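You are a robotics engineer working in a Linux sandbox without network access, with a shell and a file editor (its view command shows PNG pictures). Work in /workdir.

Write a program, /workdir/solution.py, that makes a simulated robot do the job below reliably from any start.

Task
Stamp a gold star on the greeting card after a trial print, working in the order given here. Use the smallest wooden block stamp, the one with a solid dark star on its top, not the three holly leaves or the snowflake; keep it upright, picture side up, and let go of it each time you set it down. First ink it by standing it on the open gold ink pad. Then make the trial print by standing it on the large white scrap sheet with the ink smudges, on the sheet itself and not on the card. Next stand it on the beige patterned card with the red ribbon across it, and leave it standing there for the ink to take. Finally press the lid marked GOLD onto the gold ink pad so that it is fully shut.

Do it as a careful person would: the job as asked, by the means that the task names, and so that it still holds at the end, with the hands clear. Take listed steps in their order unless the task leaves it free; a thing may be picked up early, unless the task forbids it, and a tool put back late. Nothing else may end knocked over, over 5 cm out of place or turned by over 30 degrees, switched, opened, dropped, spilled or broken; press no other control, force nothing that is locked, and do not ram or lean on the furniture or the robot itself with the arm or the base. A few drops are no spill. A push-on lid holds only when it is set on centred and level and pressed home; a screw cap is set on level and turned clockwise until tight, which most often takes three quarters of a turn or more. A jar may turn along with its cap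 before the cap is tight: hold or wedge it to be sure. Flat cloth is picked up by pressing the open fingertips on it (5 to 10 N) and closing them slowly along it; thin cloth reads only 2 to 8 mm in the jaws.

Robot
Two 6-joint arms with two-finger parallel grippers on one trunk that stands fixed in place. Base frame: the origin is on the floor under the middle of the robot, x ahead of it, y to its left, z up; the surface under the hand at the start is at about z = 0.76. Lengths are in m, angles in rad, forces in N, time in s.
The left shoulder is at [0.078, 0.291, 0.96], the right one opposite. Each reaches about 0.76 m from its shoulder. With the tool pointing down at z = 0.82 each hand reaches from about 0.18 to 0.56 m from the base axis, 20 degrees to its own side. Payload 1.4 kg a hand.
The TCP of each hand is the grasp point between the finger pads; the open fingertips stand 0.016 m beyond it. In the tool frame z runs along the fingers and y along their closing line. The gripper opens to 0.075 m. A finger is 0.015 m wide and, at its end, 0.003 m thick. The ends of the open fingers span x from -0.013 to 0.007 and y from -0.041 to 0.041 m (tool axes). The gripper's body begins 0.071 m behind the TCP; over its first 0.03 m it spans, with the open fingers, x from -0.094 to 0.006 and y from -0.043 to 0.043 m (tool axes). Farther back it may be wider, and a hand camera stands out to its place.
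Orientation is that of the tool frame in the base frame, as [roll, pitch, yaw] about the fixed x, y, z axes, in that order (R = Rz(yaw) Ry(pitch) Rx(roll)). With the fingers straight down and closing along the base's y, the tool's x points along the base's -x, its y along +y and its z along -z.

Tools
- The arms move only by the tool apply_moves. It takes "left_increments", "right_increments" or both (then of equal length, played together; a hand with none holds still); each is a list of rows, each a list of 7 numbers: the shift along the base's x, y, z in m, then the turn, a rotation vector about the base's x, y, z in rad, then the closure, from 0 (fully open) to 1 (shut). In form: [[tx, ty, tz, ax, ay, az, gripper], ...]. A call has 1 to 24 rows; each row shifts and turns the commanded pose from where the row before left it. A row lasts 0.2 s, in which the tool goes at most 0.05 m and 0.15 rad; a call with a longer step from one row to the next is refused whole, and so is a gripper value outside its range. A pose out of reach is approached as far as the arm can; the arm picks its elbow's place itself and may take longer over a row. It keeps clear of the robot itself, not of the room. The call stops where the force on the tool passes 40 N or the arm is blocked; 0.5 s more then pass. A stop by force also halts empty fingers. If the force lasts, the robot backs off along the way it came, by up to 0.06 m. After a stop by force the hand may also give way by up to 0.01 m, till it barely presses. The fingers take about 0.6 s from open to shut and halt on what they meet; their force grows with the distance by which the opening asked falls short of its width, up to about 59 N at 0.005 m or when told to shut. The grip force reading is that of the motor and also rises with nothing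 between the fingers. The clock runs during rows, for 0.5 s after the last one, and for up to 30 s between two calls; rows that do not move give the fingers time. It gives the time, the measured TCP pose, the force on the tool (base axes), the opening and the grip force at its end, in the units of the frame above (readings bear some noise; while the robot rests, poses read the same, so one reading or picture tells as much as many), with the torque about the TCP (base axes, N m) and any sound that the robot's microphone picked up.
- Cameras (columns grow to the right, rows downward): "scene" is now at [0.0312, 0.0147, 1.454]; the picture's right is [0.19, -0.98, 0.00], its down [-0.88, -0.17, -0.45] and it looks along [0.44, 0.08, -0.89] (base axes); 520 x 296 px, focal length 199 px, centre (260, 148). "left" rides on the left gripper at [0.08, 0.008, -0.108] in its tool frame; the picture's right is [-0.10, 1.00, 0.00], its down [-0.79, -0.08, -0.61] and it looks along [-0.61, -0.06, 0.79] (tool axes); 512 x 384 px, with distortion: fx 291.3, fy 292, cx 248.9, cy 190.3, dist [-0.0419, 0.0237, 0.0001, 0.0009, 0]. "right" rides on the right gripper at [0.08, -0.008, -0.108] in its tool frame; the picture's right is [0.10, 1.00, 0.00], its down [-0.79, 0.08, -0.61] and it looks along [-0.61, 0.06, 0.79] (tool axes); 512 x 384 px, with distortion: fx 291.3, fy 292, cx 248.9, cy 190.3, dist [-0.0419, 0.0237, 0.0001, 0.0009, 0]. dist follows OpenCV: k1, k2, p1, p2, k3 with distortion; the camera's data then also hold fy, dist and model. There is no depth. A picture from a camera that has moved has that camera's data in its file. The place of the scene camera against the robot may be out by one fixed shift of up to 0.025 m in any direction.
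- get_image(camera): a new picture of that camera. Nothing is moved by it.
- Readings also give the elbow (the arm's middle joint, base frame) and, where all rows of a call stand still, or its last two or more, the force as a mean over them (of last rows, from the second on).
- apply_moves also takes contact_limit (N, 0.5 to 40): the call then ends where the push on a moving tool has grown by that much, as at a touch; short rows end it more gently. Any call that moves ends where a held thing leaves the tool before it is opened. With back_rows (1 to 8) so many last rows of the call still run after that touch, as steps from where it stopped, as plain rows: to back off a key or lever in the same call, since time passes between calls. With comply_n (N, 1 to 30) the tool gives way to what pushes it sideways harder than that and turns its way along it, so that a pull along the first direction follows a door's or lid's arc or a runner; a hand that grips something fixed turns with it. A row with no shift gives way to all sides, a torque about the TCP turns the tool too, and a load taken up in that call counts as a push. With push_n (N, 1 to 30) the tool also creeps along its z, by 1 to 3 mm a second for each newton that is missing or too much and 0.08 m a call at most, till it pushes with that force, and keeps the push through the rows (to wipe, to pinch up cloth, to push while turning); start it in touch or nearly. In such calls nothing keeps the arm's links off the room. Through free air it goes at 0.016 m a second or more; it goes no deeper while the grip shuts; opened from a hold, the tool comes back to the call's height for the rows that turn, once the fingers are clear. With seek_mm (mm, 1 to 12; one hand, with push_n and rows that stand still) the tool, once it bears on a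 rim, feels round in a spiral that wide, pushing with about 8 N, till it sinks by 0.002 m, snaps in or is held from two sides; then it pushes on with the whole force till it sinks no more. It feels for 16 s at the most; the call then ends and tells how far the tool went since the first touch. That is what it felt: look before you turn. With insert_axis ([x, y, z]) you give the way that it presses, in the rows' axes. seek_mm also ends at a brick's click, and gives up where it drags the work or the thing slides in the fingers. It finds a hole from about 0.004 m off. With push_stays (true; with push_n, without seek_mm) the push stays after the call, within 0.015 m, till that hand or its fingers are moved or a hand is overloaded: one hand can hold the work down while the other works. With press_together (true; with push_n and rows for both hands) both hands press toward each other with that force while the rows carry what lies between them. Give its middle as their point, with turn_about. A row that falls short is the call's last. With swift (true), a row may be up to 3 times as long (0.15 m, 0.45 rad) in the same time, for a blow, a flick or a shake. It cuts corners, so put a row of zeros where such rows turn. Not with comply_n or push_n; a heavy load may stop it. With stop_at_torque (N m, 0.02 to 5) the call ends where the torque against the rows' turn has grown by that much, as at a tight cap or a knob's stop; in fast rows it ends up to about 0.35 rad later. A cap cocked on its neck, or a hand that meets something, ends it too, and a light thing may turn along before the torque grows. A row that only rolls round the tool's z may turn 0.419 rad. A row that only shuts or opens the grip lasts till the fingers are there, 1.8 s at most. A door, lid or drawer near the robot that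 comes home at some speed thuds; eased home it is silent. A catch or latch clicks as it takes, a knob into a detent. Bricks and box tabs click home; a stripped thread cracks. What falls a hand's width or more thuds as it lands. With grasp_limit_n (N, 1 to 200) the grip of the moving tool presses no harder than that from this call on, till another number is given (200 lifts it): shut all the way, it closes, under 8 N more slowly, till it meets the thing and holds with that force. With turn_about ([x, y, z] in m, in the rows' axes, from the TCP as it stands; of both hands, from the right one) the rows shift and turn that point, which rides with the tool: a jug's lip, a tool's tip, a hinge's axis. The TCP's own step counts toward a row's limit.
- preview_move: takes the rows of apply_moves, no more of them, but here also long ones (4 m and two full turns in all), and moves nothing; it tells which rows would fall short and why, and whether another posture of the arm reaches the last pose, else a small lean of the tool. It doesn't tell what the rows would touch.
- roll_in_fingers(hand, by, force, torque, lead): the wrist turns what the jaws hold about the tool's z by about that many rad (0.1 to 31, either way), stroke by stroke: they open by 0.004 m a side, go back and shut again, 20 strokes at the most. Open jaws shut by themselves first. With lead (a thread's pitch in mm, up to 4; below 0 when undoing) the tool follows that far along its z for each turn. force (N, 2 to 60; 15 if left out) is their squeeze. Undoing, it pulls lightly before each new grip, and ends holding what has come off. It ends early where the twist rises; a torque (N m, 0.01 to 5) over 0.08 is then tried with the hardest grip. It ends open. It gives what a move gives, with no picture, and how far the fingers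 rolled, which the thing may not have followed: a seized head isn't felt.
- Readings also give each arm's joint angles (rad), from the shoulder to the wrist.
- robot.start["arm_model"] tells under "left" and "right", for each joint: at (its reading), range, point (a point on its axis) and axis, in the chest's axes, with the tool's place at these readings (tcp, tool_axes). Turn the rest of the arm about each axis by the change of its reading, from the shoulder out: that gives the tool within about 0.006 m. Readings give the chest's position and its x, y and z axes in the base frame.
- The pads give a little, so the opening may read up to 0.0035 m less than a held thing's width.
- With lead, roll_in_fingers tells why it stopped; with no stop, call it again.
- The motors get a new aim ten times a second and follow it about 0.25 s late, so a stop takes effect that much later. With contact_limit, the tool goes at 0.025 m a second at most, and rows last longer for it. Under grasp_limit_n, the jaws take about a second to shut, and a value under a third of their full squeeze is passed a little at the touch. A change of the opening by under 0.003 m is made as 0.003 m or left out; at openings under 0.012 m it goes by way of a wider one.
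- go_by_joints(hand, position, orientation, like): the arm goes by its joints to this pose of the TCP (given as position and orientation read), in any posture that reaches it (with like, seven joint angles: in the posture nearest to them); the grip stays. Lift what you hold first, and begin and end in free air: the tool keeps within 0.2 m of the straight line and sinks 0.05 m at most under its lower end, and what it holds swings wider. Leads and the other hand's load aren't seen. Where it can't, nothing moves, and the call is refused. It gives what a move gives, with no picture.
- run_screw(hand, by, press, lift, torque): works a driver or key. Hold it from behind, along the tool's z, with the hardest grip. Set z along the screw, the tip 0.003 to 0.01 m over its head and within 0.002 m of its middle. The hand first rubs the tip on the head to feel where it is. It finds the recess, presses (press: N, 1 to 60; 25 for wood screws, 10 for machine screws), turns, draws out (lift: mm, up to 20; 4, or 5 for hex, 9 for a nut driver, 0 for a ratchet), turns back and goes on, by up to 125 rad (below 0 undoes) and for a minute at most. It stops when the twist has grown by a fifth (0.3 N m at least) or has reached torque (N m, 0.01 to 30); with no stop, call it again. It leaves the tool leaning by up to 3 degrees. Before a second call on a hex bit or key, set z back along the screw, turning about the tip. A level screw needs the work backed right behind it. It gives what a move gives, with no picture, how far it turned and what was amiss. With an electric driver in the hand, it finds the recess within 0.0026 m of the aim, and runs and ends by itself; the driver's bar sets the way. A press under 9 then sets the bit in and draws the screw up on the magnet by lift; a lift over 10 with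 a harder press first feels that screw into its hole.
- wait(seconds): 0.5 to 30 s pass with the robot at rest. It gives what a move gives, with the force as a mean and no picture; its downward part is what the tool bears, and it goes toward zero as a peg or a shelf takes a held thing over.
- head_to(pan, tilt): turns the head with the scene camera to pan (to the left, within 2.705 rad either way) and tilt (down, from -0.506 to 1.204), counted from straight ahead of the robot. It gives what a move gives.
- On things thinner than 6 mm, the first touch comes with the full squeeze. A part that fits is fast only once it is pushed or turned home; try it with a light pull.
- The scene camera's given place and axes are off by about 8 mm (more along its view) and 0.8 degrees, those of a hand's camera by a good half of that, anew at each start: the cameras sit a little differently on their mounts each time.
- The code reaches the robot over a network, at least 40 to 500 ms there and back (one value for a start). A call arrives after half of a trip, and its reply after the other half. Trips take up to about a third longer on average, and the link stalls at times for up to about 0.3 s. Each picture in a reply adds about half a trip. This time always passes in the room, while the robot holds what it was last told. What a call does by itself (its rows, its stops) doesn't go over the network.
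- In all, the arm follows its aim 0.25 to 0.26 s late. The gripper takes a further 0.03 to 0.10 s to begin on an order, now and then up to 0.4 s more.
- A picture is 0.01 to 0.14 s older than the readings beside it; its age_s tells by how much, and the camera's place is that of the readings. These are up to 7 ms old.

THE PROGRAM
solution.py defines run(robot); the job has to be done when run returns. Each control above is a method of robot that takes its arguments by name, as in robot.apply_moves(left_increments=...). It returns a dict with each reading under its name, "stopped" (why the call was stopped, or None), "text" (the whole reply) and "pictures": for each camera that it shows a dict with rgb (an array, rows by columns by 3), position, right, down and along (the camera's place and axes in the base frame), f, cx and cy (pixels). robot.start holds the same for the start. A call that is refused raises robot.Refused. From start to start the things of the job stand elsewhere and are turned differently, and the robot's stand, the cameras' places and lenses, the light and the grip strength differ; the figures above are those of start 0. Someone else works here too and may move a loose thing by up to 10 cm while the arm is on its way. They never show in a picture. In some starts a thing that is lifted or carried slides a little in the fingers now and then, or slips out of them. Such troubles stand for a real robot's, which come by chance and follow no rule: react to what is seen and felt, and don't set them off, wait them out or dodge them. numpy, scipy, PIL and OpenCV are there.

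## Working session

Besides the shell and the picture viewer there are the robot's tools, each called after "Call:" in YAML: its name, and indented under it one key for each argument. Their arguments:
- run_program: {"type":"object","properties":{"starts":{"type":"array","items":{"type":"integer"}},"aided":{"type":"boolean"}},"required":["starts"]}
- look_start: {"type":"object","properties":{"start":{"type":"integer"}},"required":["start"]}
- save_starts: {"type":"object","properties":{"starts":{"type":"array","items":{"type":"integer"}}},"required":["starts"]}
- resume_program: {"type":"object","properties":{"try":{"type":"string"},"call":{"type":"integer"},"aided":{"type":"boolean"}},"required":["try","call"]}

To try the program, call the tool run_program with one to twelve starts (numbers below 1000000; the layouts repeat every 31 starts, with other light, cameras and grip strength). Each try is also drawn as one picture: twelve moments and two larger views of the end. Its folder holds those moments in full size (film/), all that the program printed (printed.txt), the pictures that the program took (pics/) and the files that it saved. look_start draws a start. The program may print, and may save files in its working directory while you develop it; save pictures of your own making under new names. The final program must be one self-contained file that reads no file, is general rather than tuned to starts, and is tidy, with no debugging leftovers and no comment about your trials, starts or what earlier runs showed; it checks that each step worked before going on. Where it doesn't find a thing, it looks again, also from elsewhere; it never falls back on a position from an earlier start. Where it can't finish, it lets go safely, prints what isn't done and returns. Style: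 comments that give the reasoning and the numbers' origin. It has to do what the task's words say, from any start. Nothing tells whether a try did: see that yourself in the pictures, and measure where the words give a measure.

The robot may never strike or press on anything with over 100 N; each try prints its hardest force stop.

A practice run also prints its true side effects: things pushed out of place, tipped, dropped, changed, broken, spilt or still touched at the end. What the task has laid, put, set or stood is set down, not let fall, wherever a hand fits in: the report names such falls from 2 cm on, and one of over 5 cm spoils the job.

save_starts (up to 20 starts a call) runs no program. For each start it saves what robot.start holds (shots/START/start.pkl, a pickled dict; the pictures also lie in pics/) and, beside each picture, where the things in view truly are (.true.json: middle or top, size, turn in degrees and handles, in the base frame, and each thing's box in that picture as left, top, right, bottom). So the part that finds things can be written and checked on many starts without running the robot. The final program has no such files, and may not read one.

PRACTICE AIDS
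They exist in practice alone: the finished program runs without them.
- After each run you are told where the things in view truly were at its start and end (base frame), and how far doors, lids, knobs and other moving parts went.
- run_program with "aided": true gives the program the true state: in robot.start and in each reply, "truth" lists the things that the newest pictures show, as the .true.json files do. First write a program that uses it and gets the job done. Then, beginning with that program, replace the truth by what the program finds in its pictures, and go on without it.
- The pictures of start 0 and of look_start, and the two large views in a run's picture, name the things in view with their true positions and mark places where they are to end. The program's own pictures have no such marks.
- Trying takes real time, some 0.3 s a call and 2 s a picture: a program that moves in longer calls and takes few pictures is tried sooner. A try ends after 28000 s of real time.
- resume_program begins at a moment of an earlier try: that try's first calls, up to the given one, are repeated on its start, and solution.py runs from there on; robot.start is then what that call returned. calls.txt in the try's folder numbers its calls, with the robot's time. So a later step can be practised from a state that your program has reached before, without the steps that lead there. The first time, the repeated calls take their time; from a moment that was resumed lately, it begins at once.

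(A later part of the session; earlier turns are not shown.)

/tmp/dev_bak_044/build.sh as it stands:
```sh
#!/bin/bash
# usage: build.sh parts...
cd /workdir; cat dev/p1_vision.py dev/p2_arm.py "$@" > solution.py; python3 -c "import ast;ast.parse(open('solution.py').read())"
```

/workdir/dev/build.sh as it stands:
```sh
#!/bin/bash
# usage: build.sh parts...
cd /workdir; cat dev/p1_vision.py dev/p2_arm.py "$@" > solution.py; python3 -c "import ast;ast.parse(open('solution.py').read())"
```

```bash
cd /workdir && dev/build.sh dev/p3_job.py dev/dbg.py && cat dev/sm.sh
```

```text
#!/bin/bash
# short summary of runs
for r in "$@"; do echo "== $r"; python3 - $r <<'P'
import sys,re
L=open(sys.argv[1]+'/log.txt').read().split('\n');want=False;land=[];on=[]
for l in L:
    if l.startswith(('DONE lay_lid','DONE slide_lid')): want=l[5:8]
    if 'TRUE' in l and want and not l.startswith('FINAL'): print('  ',want,l.strip()[13:].split(' pad')[0]);want=False
    if 'landed' in l: land.append(l.split()[-1])
    if l.startswith('STAMP ON'): on.append(l.split(' rel ')[0].split()[-1][0]+l.split(' rel ')[1].split(' y')[0]+']')
    if re.search("PRINT|FINAL|SLOPE|SLID",l): print('  ',l.split(' pad [')[0][:150])
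    elif l.startswith("   #") and not l.endswith("[]"): print('  ',l.strip()[:230])
print('   landed',*land,'on',*on)
P
done
```

Call:
run_program:
  starts: [203,150,151,152,153,154,155,156,157,158]
  aided: true

```text
start 203: the program ran to its end; ended at 290 s after 171 calls; force stops 0; side effects: none; picture: runs/045_start203/film.png
truly, at the start (base frame, m): star stamp middle [0.392, -0.167, 0.772], turned 113.0 degrees; gold ink pad middle [0.493, -0.109, 0.768], turned 71.0 degrees; scrap card sheet middle [0.404, 0.146, 0.76], turned 88.0 degrees; acetate card front middle [0.405, 0.182, 0.761], turned 43.0 degrees; brown ink pad lid middle [0.35, -0.415, 0.773], turned 178.0 degrees; brown ink pad middle [0.35, -0.415, 0.768], turned 178.0 degrees; red ink pad lid middle [0.335, -0.32, 0.773], turned 92.0 degrees; embossing machine crank middle [0.525, -0.456, 0.906], turned to 0.0 degrees (shut 0.0, open 360.0); red ink pad middle [0.335, -0.32, 0.768], turned 92.0 degrees; gold ink pad lid middle [0.37, -0.07, 0.766], turned 90.0 degrees; navy eraser block middle [0.357, 0.37, 0.77], turned 76.0 degrees; white foam tape roll middle [0.386, 0.381, 0.782], turned 77.0 degrees; embossing machine roller middle [0.525, -0.595, 0.824], turned to 0.0 degrees (shut 0.0, open 360.0); gold border sticker middle [0.547, 0.184, 0.761], turned 108.0 degrees; embossing machine middle [0.525, -0.595, 0.849], turned 90.0 degrees; grey sanding block middle [0.469, 0.37, 0.78], turned 78.0 degrees
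truly, at the end (base frame, m): star stamp middle [0.405, 0.181, 0.773], turned 160.0 degrees; gold ink pad middle [0.489, -0.112, 0.768], turned 71.0 degrees; scrap card sheet middle [0.404, 0.147, 0.76], turned 88.0 degrees; acetate card front middle [0.405, 0.182, 0.761], turned 43.0 degrees; red ink pad lid middle [0.335, -0.32, 0.773], turned 92.0 degrees; red ink pad middle [0.335, -0.32, 0.768], turned 92.0 degrees; brown ink pad lid middle [0.35, -0.415, 0.773], turned 178.0 degrees; brown ink pad middle [0.35, -0.415, 0.768], turned 178.0 degrees; navy eraser block middle [0.357, 0.37, 0.77], turned 76.0 degrees; white foam tape roll middle [0.386, 0.381, 0.782], turned 77.0 degrees; seal press lever middle [0.398, 0.605, 0.83], turned to 24.0 degrees (shut 24.0, open 0.0); embossing machine crank middle [0.525, -0.456, 0.906], turned to 0.0 degrees (shut 0.0, open 360.0); seal press middle [0.402, 0.605, 0.777], turned 90.0 degrees; clear plastic tray middle [0.429, 0.388, 0.775], turned 76.0 degrees; black foam stamping mat middle [0.444, 0.385, 0.77], turned 77.0 degrees; grey sanding block middle [0.469, 0.37, 0.78], turned 78.0 degrees
truly, parts that move: embossing machine crank turns from 0 (shut) to 360 (open) degrees: 0 at the start, 0 to 0 on the way, 0 at the end; embossing machine roller turns from 0 (shut) to 360 (open) degrees: 0 at the start, 0 to 0 on the way, 0 at the end; seal press lever turns from 24 (shut) to 0 (open) degrees: 24 at the start, 24 to 24 on the way, 24 at the end; stamping platform lid turns from 0 (shut) to 115 (open) degrees: -0.2 at the start, -0.2 to -0.2 on the way, -0.2 at the end; tag punch lever turns from 24 (shut) to 0 (open) degrees: 24 at the start, 24 to 24 on the way, 24 at the end
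Done: the stamp stands on the card and the ink pad is shut.

start 150: the program ran to its end; ended at 313 s after 180 calls; force stops 0; side effects: none; picture: runs/045_start150/film.png
truly, at the start (base frame, m): star stamp middle [0.461, -0.168, 0.772], turned 169.0 degrees; gold ink pad middle [0.494, -0.072, 0.768], turned 47.0 degrees; scrap card sheet middle [0.404, 0.146, 0.76], turned 88.0 degrees; acetate card front middle [0.405, 0.182, 0.761], turned 43.0 degrees; gold border sticker middle [0.547, 0.184, 0.761], turned 108.0 degrees; brown ink pad lid middle [0.35, -0.415, 0.773], turned 178.0 degrees; gem sticker sheet middle [0.565, 0.188, 0.76], turned 108.0 degrees; brown ink pad middle [0.35, -0.415, 0.768], turned 178.0 degrees; pearl sticker sheet middle [0.55, 0.258, 0.76], turned 80.0 degrees; navy eraser block middle [0.357, 0.37, 0.77], turned 76.0 degrees; white foam tape roll middle [0.386, 0.381, 0.782], turned 77.0 degrees; grey sanding block middle [0.469, 0.37, 0.78], turned 78.0 degrees; red ink pad lid middle [0.335, -0.32, 0.773], turned 92.0 degrees; embossing machine crank middle [0.525, -0.456, 0.906], turned to 0.0 degrees (shut 0.0, open 360.0); black foam stamping mat middle [0.444, 0.385, 0.77], turned 77.0 degrees; clear plastic tray middle [0.429, 0.388, 0.775], turned 76.0 degrees
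truly, at the end (base frame, m): star stamp middle [0.403, 0.183, 0.773], turned -111.0 degrees; gold ink pad middle [0.489, -0.075, 0.768], turned 47.0 degrees; scrap card sheet middle [0.403, 0.145, 0.76], turned 88.0 degrees; acetate card front middle [0.404, 0.181, 0.761], turned 43.0 degrees; red ink pad lid middle [0.335, -0.32, 0.773], turned 92.0 degrees; red ink pad middle [0.335, -0.32, 0.768], turned 92.0 degrees; brown ink pad lid middle [0.35, -0.415, 0.773], turned 178.0 degrees; brown ink pad middle [0.35, -0.415, 0.768], turned 178.0 degrees; navy eraser block middle [0.357, 0.37, 0.77], turned 76.0 degrees; white foam tape roll middle [0.386, 0.381, 0.782], turned 77.0 degrees; seal press lever middle [0.398, 0.605, 0.83], turned to 24.0 degrees (shut 24.0, open 0.0); embossing machine crank middle [0.525, -0.456, 0.906], turned to 0.0 degrees (shut 0.0, open 360.0); seal press middle [0.402, 0.605, 0.777], turned 90.0 degrees; clear plastic tray middle [0.429, 0.388, 0.775], turned 76.0 degrees; black foam stamping mat middle [0.444, 0.385, 0.77], turned 77.0 degrees; grey sanding block middle [0.469, 0.37, 0.78], turned 78.0 degrees
truly, parts that move: embossing machine crank turns from 0 (shut) to 360 (open) degrees: 0 at the start, 0 to 0 on the way, 0 at the end; seal press lever turns from 24 (shut) to 0 (open) degrees: 24 at the start, 24 to 24 on the way, 24 at the end; stamping platform lid turns from 0 (shut) to 115 (open) degrees: -0.2 at the start, -0.2 to -0.2 on the way, -0.2 at the end; tag punch lever turns from 24 (shut) to 0 (open) degrees: 24 at the start, 24 to 24 on the way, 24 at the end; embossing machine roller turns from 0 (shut) to 360 (open) degrees: 0 at the start, 0 to 0 on the way, 0 at the end
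Done: the stamp stands on the card and the ink pad is shut.

start 151: the program ran to its end; ended at 296 s after 175 calls; force stops 0; side effects: none; picture: runs/045_start151/film.png
truly, at the start (base frame, m): star stamp middle [0.548, -0.125, 0.772], turned -39.0 degrees; gold ink pad middle [0.477, -0.036, 0.768], turned -12.0 degrees; scrap card sheet middle [0.404, 0.196, 0.76], turned 88.0 degrees; acetate card front middle [0.405, 0.232, 0.761], turned 43.0 degrees; brown ink pad lid middle [0.35, -0.365, 0.773], turned 178.0 degrees; brown ink pad middle [0.35, -0.365, 0.768], turned 178.0 degrees; embossing machine crank middle [0.525, -0.406, 0.906], turned to 0.0 degrees (shut 0.0, open 360.0); red ink pad lid middle [0.335, -0.27, 0.773], turned 92.0 degrees; red ink pad middle [0.335, -0.27, 0.768], turned 92.0 degrees; navy eraser block middle [0.357, 0.42, 0.77], turned 76.0 degrees; white foam tape roll middle [0.386, 0.431, 0.782], turned 77.0 degrees; gold border sticker middle [0.547, 0.234, 0.761], turned 108.0 degrees; embossing machine roller middle [0.525, -0.545, 0.824], turned to 0.0 degrees (shut 0.0, open 360.0); gold ink pad lid middle [0.37, -0.02, 0.766], turned 90.0 degrees; grey sanding block middle [0.469, 0.42, 0.78], turned 78.0 degrees; embossing machine middle [0.525, -0.545, 0.849], turned 90.0 degrees
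truly, at the end (base frame, m): star stamp middle [0.404, 0.231, 0.773], turned -11.0 degrees; gold ink pad middle [0.477, -0.04, 0.768], turned -12.0 degrees; scrap card sheet middle [0.403, 0.196, 0.76], turned 88.0 degrees; acetate card front middle [0.405, 0.231, 0.761], turned 43.0 degrees; red ink pad lid middle [0.335, -0.27, 0.773], turned 92.0 degrees; red ink pad middle [0.335, -0.27, 0.768], turned 92.0 degrees; brown ink pad lid middle [0.35, -0.365, 0.773], turned 178.0 degrees; brown ink pad middle [0.35, -0.365, 0.768], turned 178.0 degrees; white foam tape roll middle [0.386, 0.431, 0.782], turned 77.0 degrees; embossing machine crank middle [0.525, -0.406, 0.906], turned to 0.0 degrees (shut 0.0, open 360.0); seal press lever middle [0.398, 0.655, 0.83], turned to 24.0 degrees (shut 24.0, open 0.0); clear plastic tray middle [0.429, 0.438, 0.775], turned 76.0 degrees; black foam stamping mat middle [0.444, 0.435, 0.77], turned 77.0 degrees; grey sanding block middle [0.469, 0.42, 0.78], turned 78.0 degrees; seal press middle [0.402, 0.655, 0.777], turned 90.0 degrees; stamping platform lid middle [0.571, -0.24, 0.78], turned to -0.2 degrees (shut 0.0, open 115.0)
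truly, parts that move: embossing machine crank turns from 0 (shut) to 360 (open) degrees: 0 at the start, 0 to 0 on the way, 0 at the end; embossing machine roller turns from 0 (shut) to 360 (open) degrees: 0 at the start, 0 to 0 on the way, 0 at the end; stamping platform lid turns from 0 (shut) to 115 (open) degrees: -0.2 at the start, -0.2 to -0.2 on the way, -0.2 at the end; seal press lever turns from 24 (shut) to 0 (open) degrees: 24 at the start, 24 to 24 on the way, 24 at the end
Done: the stamp stands on the card and the ink pad is shut.

start 152: the program ran to its end; ended at 355 s after 158 calls; force stops 0; side effects: none; picture: runs/045_start152/film.png
truly, at the start (base frame, m): star stamp middle [0.499, -0.176, 0.772], turned -1.0 degrees; gold ink pad middle [0.501, -0.081, 0.768], turned 28.0 degrees; scrap card sheet middle [0.404, 0.146, 0.76], turned 88.0 degrees; acetate card front middle [0.405, 0.182, 0.761], turned 43.0 degrees; brown ink pad lid middle [0.35, -0.415, 0.773], turned 178.0 degrees; gold ink pad lid middle [0.37, -0.07, 0.766], turned 90.0 degrees; brown ink pad middle [0.35, -0.415, 0.768], turned 178.0 degrees; embossing machine crank middle [0.525, -0.456, 0.906], turned to 0.0 degrees (shut 0.0, open 360.0); red ink pad lid middle [0.335, -0.32, 0.773], turned 92.0 degrees; red ink pad middle [0.335, -0.32, 0.768], turned 92.0 degrees; gold border sticker middle [0.547, 0.184, 0.761], turned 108.0 degrees; navy eraser block middle [0.357, 0.37, 0.77], turned 76.0 degrees; white foam tape roll middle [0.386, 0.381, 0.782], turned 77.0 degrees; gem sticker sheet middle [0.565, 0.188, 0.76], turned 108.0 degrees; pearl sticker sheet middle [0.55, 0.258, 0.76], turned 80.0 degrees; holly stamp middle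 [0.59, 0.03, 0.772], turned 90.0 degrees
truly, at the end (base frame, m): star stamp middle [0.403, 0.183, 0.773], turned 73.0 degrees; gold ink pad middle [0.503, -0.08, 0.768], turned 28.0 degrees; scrap card sheet middle [0.404, 0.146, 0.76], turned 88.0 degrees; acetate card front middle [0.405, 0.181, 0.761], turned 43.0 degrees; red ink pad lid middle [0.335, -0.32, 0.773], turned 92.0 degrees; red ink pad middle [0.335, -0.32, 0.768], turned 92.0 degrees; brown ink pad lid middle [0.35, -0.415, 0.773], turned 178.0 degrees; brown ink pad middle [0.35, -0.415, 0.768], turned 178.0 degrees; white foam tape roll middle [0.386, 0.381, 0.782], turned 77.0 degrees; seal press lever middle [0.398, 0.605, 0.83], turned to 24.0 degrees (shut 24.0, open 0.0); embossing machine crank middle [0.525, -0.456, 0.906], turned to 0.0 degrees (shut 0.0, open 360.0); clear plastic tray middle [0.429, 0.388, 0.775], turned 76.0 degrees; seal press middle [0.402, 0.605, 0.777], turned 90.0 degrees; black foam stamping mat middle [0.444, 0.385, 0.77], turned 77.0 degrees; grey sanding block middle [0.469, 0.37, 0.78], turned 78.0 degrees; tag punch lever middle [0.401, 0.725, 0.835], turned to 24.0 degrees (shut 24.0, open 0.0)
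truly, parts that move: embossing machine crank turns from 0 (shut) to 360 (open) degrees: 0 at the start, 0 to 0 on the way, 0 at the end; seal press lever turns from 24 (shut) to 0 (open) degrees: 24 at the start, 24 to 24 on the way, 24 at the end; stamping platform lid turns from 0 (shut) to 115 (open) degrees: -0.2 at the start, -0.2 to -0.2 on the way, -0.2 at the end; tag punch lever turns from 24 (shut) to 0 (open) degrees: 24 at the start, 24 to 24 on the way, 24 at the end; embossing machine roller turns from 0 (shut) to 360 (open) degrees: 0 at the start, 0 to 0 on the way, 0 at the end
Done: the stamp stands on the card and the ink pad is shut.

start 153: the program ran to its end; ended at 337 s after 172 calls; force stops 0; side effects: none; picture: runs/045_start153/film.png
truly, at the start (base frame, m): star stamp middle [0.438, -0.177, 0.772], turned -155.0 degrees; gold ink pad middle [0.481, -0.079, 0.768], turned -69.0 degrees; scrap card sheet middle [0.404, 0.146, 0.76], turned 88.0 degrees; acetate card front middle [0.405, 0.181, 0.761], turned 43.0 degrees; brown ink pad lid middle [0.35, -0.415, 0.773], turned 178.0 degrees; brown ink pad middle [0.35, -0.415, 0.768], turned 178.0 degrees; red ink pad lid middle [0.335, -0.32, 0.773], turned 92.0 degrees; red ink pad middle [0.335, -0.32, 0.768], turned 92.0 degrees; embossing machine crank middle [0.525, -0.456, 0.906], turned to 0.0 degrees (shut 0.0, open 360.0); gold ink pad lid middle [0.37, -0.07, 0.766], turned 90.0 degrees; embossing machine roller middle [0.525, -0.595, 0.824], turned to 0.0 degrees (shut 0.0, open 360.0); navy eraser block middle [0.357, 0.37, 0.77], turned 76.0 degrees; embossing machine middle [0.525, -0.595, 0.849], turned 90.0 degrees; gold border sticker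 middle [0.547, 0.184, 0.761], turned 108.0 degrees; white foam tape roll middle [0.386, 0.381, 0.782], turned 77.0 degrees; gem sticker sheet middle [0.565, 0.188, 0.76], turned 108.0 degrees
truly, at the end (base frame, m): star stamp middle [0.403, 0.182, 0.773], turned -108.0 degrees; gold ink pad middle [0.479, -0.086, 0.768], turned -70.0 degrees; scrap card sheet middle [0.404, 0.147, 0.76], turned 88.0 degrees; acetate card front middle [0.405, 0.182, 0.761], turned 43.0 degrees; red ink pad lid middle [0.335, -0.32, 0.773], turned 92.0 degrees; red ink pad middle [0.335, -0.32, 0.768], turned 92.0 degrees; brown ink pad lid middle [0.35, -0.415, 0.773], turned 178.0 degrees; brown ink pad middle [0.35, -0.415, 0.768], turned 178.0 degrees; navy eraser block middle [0.357, 0.37, 0.77], turned 76.0 degrees; white foam tape roll middle [0.386, 0.381, 0.782], turned 77.0 degrees; seal press lever middle [0.398, 0.605, 0.83], turned to 24.0 degrees (shut 24.0, open 0.0); embossing machine crank middle [0.525, -0.456, 0.906], turned to 0.0 degrees (shut 0.0, open 360.0); clear plastic tray middle [0.43, 0.387, 0.775], turned 76.0 degrees; seal press middle [0.402, 0.605, 0.777], turned 90.0 degrees; black foam stamping mat middle [0.445, 0.385, 0.77], turned 77.0 degrees; grey sanding block middle [0.469, 0.37, 0.78], turned 78.0 degrees
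truly, parts that move: embossing machine crank turns from 0 (shut) to 360 (open) degrees: 0 at the start, 0 to 0 on the way, 0 at the end; embossing machine roller turns from 0 (shut) to 360 (open) degrees: 0 at the start, 0 to 0 on the way, 0 at the end; seal press lever turns from 24 (shut) to 0 (open) degrees: 24 at the start, 24 to 24 on the way, 24 at the end; stamping platform lid turns from 0 (shut) to 115 (open) degrees: -0.2 at the start, -0.2 to -0.2 on the way, -0.2 at the end; tag punch lever turns from 24 (shut) to 0 (open) degrees: 24 at the start, 24 to 24 on the way, 24 at the end
Done: the stamp stands on the card and the ink pad is shut.

start 154: the program ran to its end; ended at 270 s after 164 calls; force stops 0; side effects: none; picture: runs/045_start154/film.png
truly, at the start (base frame, m): star stamp middle [0.5, -0.183, 0.772], turned -157.0 degrees; gold ink pad middle [0.483, -0.097, 0.768], turned -14.0 degrees; scrap card sheet middle [0.404, 0.096, 0.76], turned 88.0 degrees; acetate card front middle [0.405, 0.132, 0.761], turned 43.0 degrees; brown ink pad lid middle [0.35, -0.465, 0.773], turned 178.0 degrees; brown ink pad middle [0.35, -0.465, 0.768], turned 178.0 degrees; red ink pad lid middle [0.335, -0.37, 0.773], turned 92.0 degrees; red ink pad middle [0.335, -0.37, 0.768], turned 92.0 degrees; embossing machine crank middle [0.525, -0.506, 0.906], turned to 0.0 degrees (shut 0.0, open 360.0); gold ink pad lid middle [0.37, -0.12, 0.766], turned 90.0 degrees; navy eraser block middle [0.357, 0.32, 0.77], turned 76.0 degrees; white foam tape roll middle [0.386, 0.331, 0.782], turned 77.0 degrees; embossing machine roller middle [0.525, -0.645, 0.824], turned to 0.0 degrees (shut 0.0, open 360.0); embossing machine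 middle [0.525, -0.645, 0.849], turned 90.0 degrees; gold border sticker middle [0.547, 0.134, 0.761], turned 108.0 degrees; clear plastic tray middle [0.429, 0.338, 0.775], turned 76.0 degrees
truly, at the end (base frame, m): star stamp middle [0.406, 0.132, 0.773], turned -111.0 degrees; gold ink pad middle [0.483, -0.1, 0.768], turned -14.0 degrees; scrap card sheet middle [0.404, 0.096, 0.76], turned 88.0 degrees; acetate card front middle [0.405, 0.131, 0.761], turned 43.0 degrees; red ink pad lid middle [0.335, -0.37, 0.773], turned 92.0 degrees; red ink pad middle [0.335, -0.37, 0.768], turned 92.0 degrees; seal press lever middle [0.398, 0.555, 0.83], turned to 24.0 degrees (shut 24.0, open 0.0); brown ink pad lid middle [0.35, -0.465, 0.773], turned 178.0 degrees; brown ink pad middle [0.35, -0.465, 0.768], turned 178.0 degrees; navy eraser block middle [0.357, 0.32, 0.77], turned 76.0 degrees; white foam tape roll middle [0.386, 0.331, 0.782], turned 77.0 degrees; seal press middle [0.402, 0.555, 0.777], turned 90.0 degrees; tag punch lever middle [0.401, 0.675, 0.835], turned to 24.0 degrees (shut 24.0, open 0.0); clear plastic tray middle [0.429, 0.338, 0.775], turned 76.0 degrees; black foam stamping mat middle [0.445, 0.335, 0.77], turned 77.0 degrees; gold ink pad lid middle [0.483, -0.1, 0.773], turned -14.0 degrees
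truly, parts that move: embossing machine crank turns from 0 (shut) to 360 (open) degrees: 0 at the start, 0 to 0 on the way, 0 at the end; embossing machine roller turns from 0 (shut) to 360 (open) degrees: 0 at the start, 0 to 0 on the way, 0 at the end; stamping platform lid turns from 0 (shut) to 115 (open) degrees: -0.2 at the start, -0.2 to -0.2 on the way, -0.2 at the end; seal press lever turns from 24 (shut) to 0 (open) degrees: 24 at the start, 24 to 24 on the way, 24 at the end; tag punch lever turns from 24 (shut) to 0 (open) degrees: 24 at the start, 24 to 24 on the way, 24 at the end
Done: the stamp stands on the card and the ink pad is shut.

start 155: the program ran to its end; ended at 271 s after 157 calls; force stops 0; side effects: none; picture: runs/045_start155/film.png
truly, at the start (base frame, m): star stamp middle [0.544, -0.174, 0.772], turned -86.0 degrees; gold ink pad middle [0.462, -0.063, 0.768], turned 97.0 degrees; scrap card sheet middle [0.404, 0.146, 0.76], turned 88.0 degrees; acetate card front middle [0.405, 0.181, 0.761], turned 43.0 degrees; brown ink pad lid middle [0.35, -0.415, 0.773], turned 178.0 degrees; brown ink pad middle [0.35, -0.415, 0.768], turned 178.0 degrees; red ink pad lid middle [0.335, -0.32, 0.773], turned 92.0 degrees; red ink pad middle [0.335, -0.32, 0.768], turned 92.0 degrees; navy eraser block middle [0.357, 0.37, 0.77], turned 76.0 degrees; white foam tape roll middle [0.386, 0.381, 0.782], turned 77.0 degrees; embossing machine crank middle [0.525, -0.456, 0.906], turned to 0.0 degrees (shut 0.0, open 360.0); gold border sticker middle [0.547, 0.184, 0.761], turned 108.0 degrees; grey sanding block middle [0.469, 0.37, 0.78], turned 78.0 degrees; gem sticker sheet middle [0.565, 0.188, 0.76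], turned 108.0 degrees; pearl sticker sheet middle [0.551, 0.257, 0.76], turned 80.0 degrees; clear plastic tray middle [0.43, 0.387, 0.775], turned 76.0 degrees
truly, at the end (base frame, m): star stamp middle [0.405, 0.184, 0.773], turned -21.0 degrees; gold ink pad middle [0.46, -0.064, 0.768], turned 97.0 degrees; scrap card sheet middle [0.405, 0.147, 0.76], turned 88.0 degrees; acetate card front middle [0.405, 0.182, 0.761], turned 43.0 degrees; red ink pad lid middle [0.335, -0.32, 0.773], turned 92.0 degrees; red ink pad middle [0.335, -0.32, 0.768], turned 92.0 degrees; brown ink pad lid middle [0.35, -0.415, 0.773], turned 178.0 degrees; brown ink pad middle [0.35, -0.415, 0.768], turned 178.0 degrees; white foam tape roll middle [0.386, 0.381, 0.782], turned 77.0 degrees; seal press lever middle [0.398, 0.605, 0.83], turned to 24.0 degrees (shut 24.0, open 0.0); embossing machine crank middle [0.525, -0.456, 0.906], turned to 0.0 degrees (shut 0.0, open 360.0); clear plastic tray middle [0.43, 0.387, 0.775], turned 76.0 degrees; seal press middle [0.402, 0.605, 0.777], turned 90.0 degrees; black foam stamping mat middle [0.445, 0.385, 0.77], turned 77.0 degrees; grey sanding block middle [0.469, 0.37, 0.78], turned 78.0 degrees; tag punch lever middle [0.402, 0.725, 0.835], turned to 24.0 degrees (shut 24.0, open 0.0)
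truly, parts that move: embossing machine crank turns from 0 (shut) to 360 (open) degrees: 0 at the start, 0 to 0 on the way, 0 at the end; seal press lever turns from 24 (shut) to 0 (open) degrees: 24 at the start, 24 to 24 on the way, 24 at the end; stamping platform lid turns from 0 (shut) to 115 (open) degrees: -0.2 at the start, -0.2 to -0.2 on the way, -0.2 at the end; embossing machine roller turns from 0 (shut) to 360 (open) degrees: 0 at the start, 0 to 0 on the way, 0 at the end; tag punch lever turns from 24 (shut) to 0 (open) degrees: 24 at the start, 24 to 24 on the way, 24 at the end
Done: the stamp stands on the card and the ink pad is shut.

start 156: the program ran to its end; ended at 270 s after 172 calls; force stops 0; side effects: none; picture: runs/045_start156/film.png
truly, at the start (base frame, m): star stamp middle [0.374, -0.236, 0.772], turned -67.0 degrees; gold ink pad middle [0.496, -0.112, 0.768], turned 23.0 degrees; scrap card sheet middle [0.404, 0.096, 0.76], turned 88.0 degrees; acetate card front middle [0.405, 0.131, 0.761], turned 43.0 degrees; gold ink pad lid middle [0.37, -0.12, 0.766], turned 90.0 degrees; red ink pad lid middle [0.335, -0.37, 0.773], turned 92.0 degrees; red ink pad middle [0.335, -0.37, 0.768], turned 92.0 degrees; navy eraser block middle [0.357, 0.32, 0.77], turned 76.0 degrees; white foam tape roll middle [0.386, 0.331, 0.782], turned 77.0 degrees; brown ink pad lid middle [0.35, -0.465, 0.773], turned 178.0 degrees; gold border sticker middle [0.547, 0.134, 0.761], turned 108.0 degrees; clear plastic tray middle [0.43, 0.337, 0.775], turned 76.0 degrees; brown ink pad middle [0.35, -0.465, 0.768], turned 178.0 degrees; grey sanding block middle [0.469, 0.32, 0.78], turned 78.0 degrees; black foam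 stamping mat middle [0.445, 0.335, 0.77], turned 77.0 degrees; gem sticker sheet middle [0.565, 0.138, 0.76], turned 108.0 degrees
truly, at the end (base frame, m): star stamp middle [0.405, 0.133, 0.773], turned -29.0 degrees; gold ink pad middle [0.492, -0.109, 0.768], turned 23.0 degrees; scrap card sheet middle [0.403, 0.095, 0.76], turned 88.0 degrees; acetate card front middle [0.405, 0.131, 0.761], turned 43.0 degrees; red ink pad lid middle [0.335, -0.37, 0.773], turned 92.0 degrees; red ink pad middle [0.335, -0.37, 0.768], turned 92.0 degrees; seal press lever middle [0.398, 0.555, 0.83], turned to 24.0 degrees (shut 24.0, open 0.0); brown ink pad lid middle [0.35, -0.465, 0.773], turned 178.0 degrees; brown ink pad middle [0.35, -0.465, 0.768], turned 178.0 degrees; navy eraser block middle [0.357, 0.32, 0.77], turned 76.0 degrees; white foam tape roll middle [0.386, 0.331, 0.782], turned 77.0 degrees; seal press middle [0.402, 0.555, 0.777], turned 90.0 degrees; tag punch lever middle [0.402, 0.675, 0.835], turned to 24.0 degrees (shut 24.0, open 0.0); clear plastic tray middle [0.43, 0.337, 0.775], turned 76.0 degrees; black foam stamping mat middle [0.445, 0.335, 0.77], turned 77.0 degrees; gold ink pad lid middle [0.492, -0.109, 0.773], turned 23.0 degrees
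truly, parts that move: stamping platform lid turns from 0 (shut) to 115 (open) degrees: -0.2 at the start, -0.2 to -0.2 on the way, -0.2 at the end; seal press lever turns from 24 (shut) to 0 (open) degrees: 24 at the start, 24 to 24 on the way, 24 at the end; tag punch lever turns from 24 (shut) to 0 (open) degrees: 24 at the start, 24 to 24 on the way, 24 at the end
Done: the stamp stands on the card and the ink pad is shut.

start 157: the program ran to its end; ended at 309 s after 183 calls; force stops 0; side effects: none; picture: runs/045_start157/film.png
truly, at the start (base frame, m): star stamp middle [0.437, -0.154, 0.772], turned -39.0 degrees; gold ink pad middle [0.552, -0.104, 0.768], turned 63.0 degrees; scrap card sheet middle [0.454, 0.146, 0.76], turned 88.0 degrees; acetate card front middle [0.455, 0.181, 0.761], turned 43.0 degrees; brown ink pad lid middle [0.4, -0.415, 0.773], turned 178.0 degrees; brown ink pad middle [0.4, -0.415, 0.768], turned 178.0 degrees; red ink pad lid middle [0.385, -0.32, 0.773], turned 92.0 degrees; red ink pad middle [0.385, -0.32, 0.768], turned 92.0 degrees; navy eraser block middle [0.407, 0.37, 0.77], turned 76.0 degrees; white foam tape roll middle [0.436, 0.381, 0.782], turned 77.0 degrees; gold ink pad lid middle [0.42, -0.07, 0.766], turned 90.0 degrees; gold border sticker middle [0.597, 0.184, 0.761], turned 108.0 degrees; grey sanding block middle [0.519, 0.37, 0.78], turned 78.0 degrees; clear plastic tray middle [0.48, 0.387, 0.775], turned 76.0 degrees; gem sticker sheet middle [0.615, 0.188, 0.76], turned 108.0 degrees; black foam stamping mat middle [0.495, 0.385, 0.77], turned 77.0 degrees
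truly, at the end (base frame, m): star stamp middle [0.455, 0.182, 0.773], turned -22.0 degrees; gold ink pad middle [0.551, -0.101, 0.768], turned 64.0 degrees; scrap card sheet middle [0.454, 0.147, 0.76], turned 88.0 degrees; acetate card front middle [0.455, 0.182, 0.761], turned 43.0 degrees; red ink pad lid middle [0.385, -0.32, 0.773], turned 92.0 degrees; red ink pad middle [0.385, -0.32, 0.768], turned 92.0 degrees; brown ink pad lid middle [0.4, -0.415, 0.773], turned 178.0 degrees; brown ink pad middle [0.4, -0.415, 0.768], turned 178.0 degrees; navy eraser block middle [0.407, 0.37, 0.77], turned 76.0 degrees; seal press lever middle [0.448, 0.605, 0.83], turned to 24.0 degrees (shut 24.0, open 0.0); white foam tape roll middle [0.436, 0.381, 0.782], turned 77.0 degrees; embossing machine crank middle [0.575, -0.456, 0.906], turned to 0.0 degrees (shut 0.0, open 360.0); seal press middle [0.452, 0.605, 0.777], turned 90.0 degrees; clear plastic tray middle [0.48, 0.387, 0.775], turned 76.0 degrees; black foam stamping mat middle [0.495, 0.385, 0.77], turned 77.0 degrees; tag punch lever middle [0.452, 0.725, 0.835], turned to 24.0 degrees (shut 24.0, open 0.0)
truly, parts that move: embossing machine crank turns from 0 (shut) to 360 (open) degrees: 0 at the start, 0 to 0 on the way, 0 at the end; seal press lever turns from 24 (shut) to 0 (open) degrees: 24 at the start, 24 to 24 on the way, 24 at the end; stamping platform lid turns from 0 (shut) to 115 (open) degrees: -0.2 at the start, -0.2 to -0.2 on the way, -0.2 at the end; tag punch lever turns from 24 (shut) to 0 (open) degrees: 24 at the start, 24 to 24 on the way, 24 at the end
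Done: the stamp stands on the card and the ink pad is shut.

start 158: the program ran to its end; ended at 284 s after 167 calls; force stops 0; side effects: none; picture: runs/045_start158/film.png
truly, at the start (base frame, m): star stamp middle [0.369, -0.163, 0.772], turned 138.0 degrees; gold ink pad middle [0.43, -0.07, 0.768], turned 90.0 degrees; scrap card sheet middle [0.354, 0.146, 0.76], turned 88.0 degrees; acetate card front middle [0.355, 0.181, 0.761], turned 43.0 degrees; gold ink pad lid middle [0.32, -0.07, 0.766], turned 90.0 degrees; red ink pad lid middle [0.285, -0.32, 0.773], turned 92.0 degrees; red ink pad middle [0.285, -0.32, 0.768], turned 92.0 degrees; stamping platform lid middle [0.52, -0.29, 0.78], turned to -0.2 degrees (shut 0.0, open 115.0); greeting cling stamp middle [0.525, -0.29, 0.775], turned 90.0 degrees; stamping platform middle [0.52, -0.29, 0.772], turned 90.0 degrees; snowflake stamp middle [0.565, -0.15, 0.772], turned 102.0 degrees; brown ink pad lid middle [0.3, -0.415, 0.773], turned 178.0 degrees; gold border sticker middle [0.497, 0.184, 0.761], turned 108.0 degrees; embossing machine crank middle [0.475, -0.456, 0.906], turned to 0.0 degrees (shut 0.0, open 360.0); brown ink pad middle [0.3, -0.415, 0.768], turned 178.0 degrees; square stamp block middle [0.56, -0.065, 0.766], turned 81.0 degrees
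truly, at the end (base frame, m): star stamp middle [0.357, 0.182, 0.773], turned 161.0 degrees; gold ink pad middle [0.427, -0.073, 0.768], turned 90.0 degrees; scrap card sheet middle [0.355, 0.147, 0.76], turned 88.0 degrees; acetate card front middle [0.355, 0.182, 0.761], turned 43.0 degrees; red ink pad lid middle [0.285, -0.32, 0.773], turned 92.0 degrees; red ink pad middle [0.285, -0.32, 0.768], turned 92.0 degrees; brown ink pad lid middle [0.3, -0.415, 0.773], turned 178.0 degrees; brown ink pad middle [0.3, -0.415, 0.768], turned 178.0 degrees; navy eraser block middle [0.307, 0.37, 0.77], turned 76.0 degrees; seal press lever middle [0.348, 0.605, 0.83], turned to 24.0 degrees (shut 24.0, open 0.0); white foam tape roll middle [0.336, 0.381, 0.782], turned 77.0 degrees; clear plastic tray middle [0.38, 0.387, 0.775], turned 76.0 degrees; seal press middle [0.352, 0.605, 0.777], turned 90.0 degrees; black foam stamping mat middle [0.395, 0.385, 0.77], turned 77.0 degrees; grey sanding block middle [0.419, 0.37, 0.78], turned 78.0 degrees; stamping platform lid middle [0.52, -0.29, 0.78], turned to -0.2 degrees (shut 0.0, open 115.0)
truly, parts that move: stamping platform lid turns from 0 (shut) to 115 (open) degrees: -0.2 at the start, -0.2 to -0.2 on the way, -0.2 at the end; embossing machine crank turns from 0 (shut) to 360 (open) degrees: 0 at the start, 0 to 0 on the way, 0 at the end; seal press lever turns from 24 (shut) to 0 (open) degrees: 24 at the start, 24 to 24 on the way, 24 at the end; tag punch lever turns from 24 (shut) to 0 (open) degrees: 24 at the start, 24 to 24 on the way, 24 at the end
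Done: the stamp stands on the card and the ink pad is shut.
```

```bash
cd /workdir && dev/sm.sh runs/045_* | cut -c1-210
```

```text
== runs/045_start150
   lay [ 2.1 -0.8] dyaw 0 tilt 2 z [0.768, 0.783]
   SLOPE 0.031 side 0.002
   SLID
   sli [0. 0.] dyaw 1 tilt 0 z [0.769, 0.781]
   #169 t=293.3 {} [492.2 -70.6 797.1] [1.1, -0.4, 10.6] 0.0 ['heard: snap']
   FINAL TRUE lid-pad [0. 0.] dyaw 1 tilt 0 z [0.767, 0.779]
   PRINT Done: the stamp stands on the card and the ink pad is shut.
   landed 19.3 2.9 2.7 on T[2.3 -1.4 16.1] T[1.6 1.1 0.8] T[0.4 2.8 1.4] T[1.2 2.3 1.4]
== runs/045_start151
   lay [3.7 1.8] dyaw 1 tilt 4 z [0.767, 0.787]
   SLOPE 0.045 side 0.064
   SLID
   sli [0. 0.] dyaw 0 tilt 0 z [0.769, 0.781]
   #164 t=278.6 {} [476.6 -33.2 794.1] [-0.1, 3.0, 11.6] 0.0 ['heard: snap']
   FINAL TRUE lid-pad [0. 0.] dyaw 0 tilt 0 z [0.767, 0.779]
   PRINT Done: the stamp stands on the card and the ink pad is shut.
   landed 15.9 4.8 0.2 on T[0.3 -0.4 15.7] T[0.8 -0.3 0.5] T[0.2 0.4 0.9] T[1.4 0.4 1.0]
== runs/045_start152
   lay [0. 0.] dyaw 0 tilt 0 z [0.769, 0.781]
   SLOPE 0.014 side 0.013
   sli [ 0.9 -0.5] dyaw -1 tilt 0 z [0.769, 0.781]
   #147 t=331.8 {} [503.3 -86.9 794.4] [1.0, -1.1, 12.5] 0.0 ['heard: snap']
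   FINAL TRUE lid-pad [0. 0.] dyaw -1 tilt 0 z [0.767, 0.779]
   PRINT Done: the stamp stands on the card and the ink pad is shut.
   landed 16.4 4.0 2.1 on T[0.0 0.7 15.7] T[1.1 -1.0 0.2] T[-0.1 2.5 1.2] T[1.2 2.2 1.0]
== runs/045_start153
   lay [2.6 1.1] dyaw 0 tilt 2 z [0.768, 0.783]
   SLOPE 0.028 side 0.001
   SLID
   sli [-0.9  0.3] dyaw 1 tilt 0 z [0.769, 0.781]
   #161 t=316.3 {} [487.9 -75.1 795.1] [4.7, 2.3, 11.8] 0.0 ['heard: snap']
   FINAL TRUE lid-pad [0. 0.] dyaw 1 tilt 0 z [0.767, 0.779]
   PRINT Done: the stamp stands on the card and the ink pad is shut.
   landed 16.0 4.5 1.9 on T[0.2 -0.6 15.7] T[0.6 1.9 0.1] T[-0.8 2.3 1.1] T[0.2 2.2 1.0]
== runs/045_start154
   lay [0. 0.] dyaw 0 tilt 0 z [0.769, 0.781]
   SLOPE 0.015 side 0.003
   sli [0. 0.] dyaw 0 tilt 0 z [0.769, 0.781]
   #152 t=252.3 {} [483.8 -92.5 795.5] [-3.9, -0.4, 10.5] 0.0 ['heard: snap']
   FINAL TRUE lid-pad [0. 0.] dyaw 0 tilt 0 z [0.767, 0.779]
   PRINT Done: the stamp stands on the card and the ink pad is shut.
   landed 18.1 4.5 4.0 on T[-0.9 -2.1 15.6] T[0.4 -1.2 0.1] T[1.8 -0.6 1.2] T[2.5 -1.0 1.1]
== runs/045_start155
   lay [0. 0.] dyaw 0 tilt 0 z [0.769, 0.781]
   SLOPE 0.000 side 0.001
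   sli [0. 0.] dyaw 0 tilt 0 z [0.769, 0.781]
   #146 t=251.8 {} [467.  -54.3 795.8] [3.8, 1.2, 16.1] 0.0 ['heard: snap']
   FINAL TRUE lid-pad [0. 0.] dyaw 0 tilt 0 z [0.767, 0.779]
   PRINT Done: the stamp stands on the card and the ink pad is shut.
   landed 17.1 5.3 1.8 on T[-1.3 -1.0 15.9] T[-1.3 -1.2 0.4] T[1.3 1.7 1.2] T[2.3 1.5 1.1]
== runs/045_start156
   lay [ 3.1 -0.4] dyaw 0 tilt 2 z [0.768, 0.783]
   SLOPE 0.037 side 0.010
   SLID
   sli [0. 0.] dyaw 0 tilt 0 z [0.769, 0.781]
   #161 t=254.5 {} [ 492.2 -112.2  794.1] [-2.3, -1.1, 11.0] 0.0 ['heard: snap']
   FINAL TRUE lid-pad [0. 0.] dyaw 0 tilt 0 z [0.767, 0.779]
   PRINT Done: the stamp stands on the card and the ink pad is shut.
   landed 18.9 3.2 1.9 on T[-1.4 -0.3 15.4] T[0.2 0.8 0.0] T[1.6 1.8 1.3] T[3.1 1.4 1.0]
== runs/045_start157
   lay [ 2.6 -1. ] dyaw 0 tilt 3 z [0.767, 0.783]
   SLOPE 0.050 side 0.002
   SLID
   sli [-0.9 -0.4] dyaw 0 tilt 0 z [0.769, 0.781]
   #172 t=291.8 {} [550.2 -97.5 798.3] [2.6, -1.2, 11.0] 0.0 ['heard: snap']
   FINAL TRUE lid-pad [0. 0.] dyaw 0 tilt 0 z [0.767, 0.779]
   PRINT Done: the stamp stands on the card and the ink pad is shut.
   landed 17.5 2.4 0.9 on T[0.0 0.2 14.4] T[1.3 0.8 0.3] T[0.5 0.8 1.0] T[2.0 0.5 1.0]
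== runs/045_start158
   lay [2.9 2.2] dyaw 0 tilt 2 z [0.768, 0.783]
   SLOPE 0.030 side 0.001
   SLID
   sli [0. 0.] dyaw -1 tilt 0 z [0.769, 0.781]
   #156 t=266.1 {} [433.6 -69.7 793.6] [1.2, 0.4, 14.7] 0.0 ['heard: snap']
   FINAL TRUE lid-pad [0. 0.] dyaw -1 tilt 0 z [0.767, 0.779]
   PRINT Done: the stamp stands on the card and the ink pad is shut.
   landed 17.2 4.0 2.7 on T[1.8 -0.2 15.5] T[1.1 0.8 0.4] T[1.5 -0.2 1.2] T[2.4 -0.6 1.1]
== runs/045_start203
   lay [3.4 2.4] dyaw 0 tilt 4 z [0.767, 0.787]
   SLOPE 0.043 side 0.062
   SLID
   sli [-0.9 -0.4] dyaw -2 tilt 0 z [0.769, 0.781]
   #159 t=271.4 {} [ 496.9 -108.4  794.2] [2.0, -0.9, 15.0] 0.0 ['heard: snap']
   FINAL TRUE lid-pad [0. 0.] dyaw 0 tilt 0 z [0.767, 0.779]
   PRINT Done: the stamp stands on the card and the ink pad is shut.
   landed 17.6 4.5 2.6 on T[1.3 -0.6 15.6] T[1.6 1.5 0.1] T[-0.1 0.0 1.2] T[1.2 -0.1 1.0]
```

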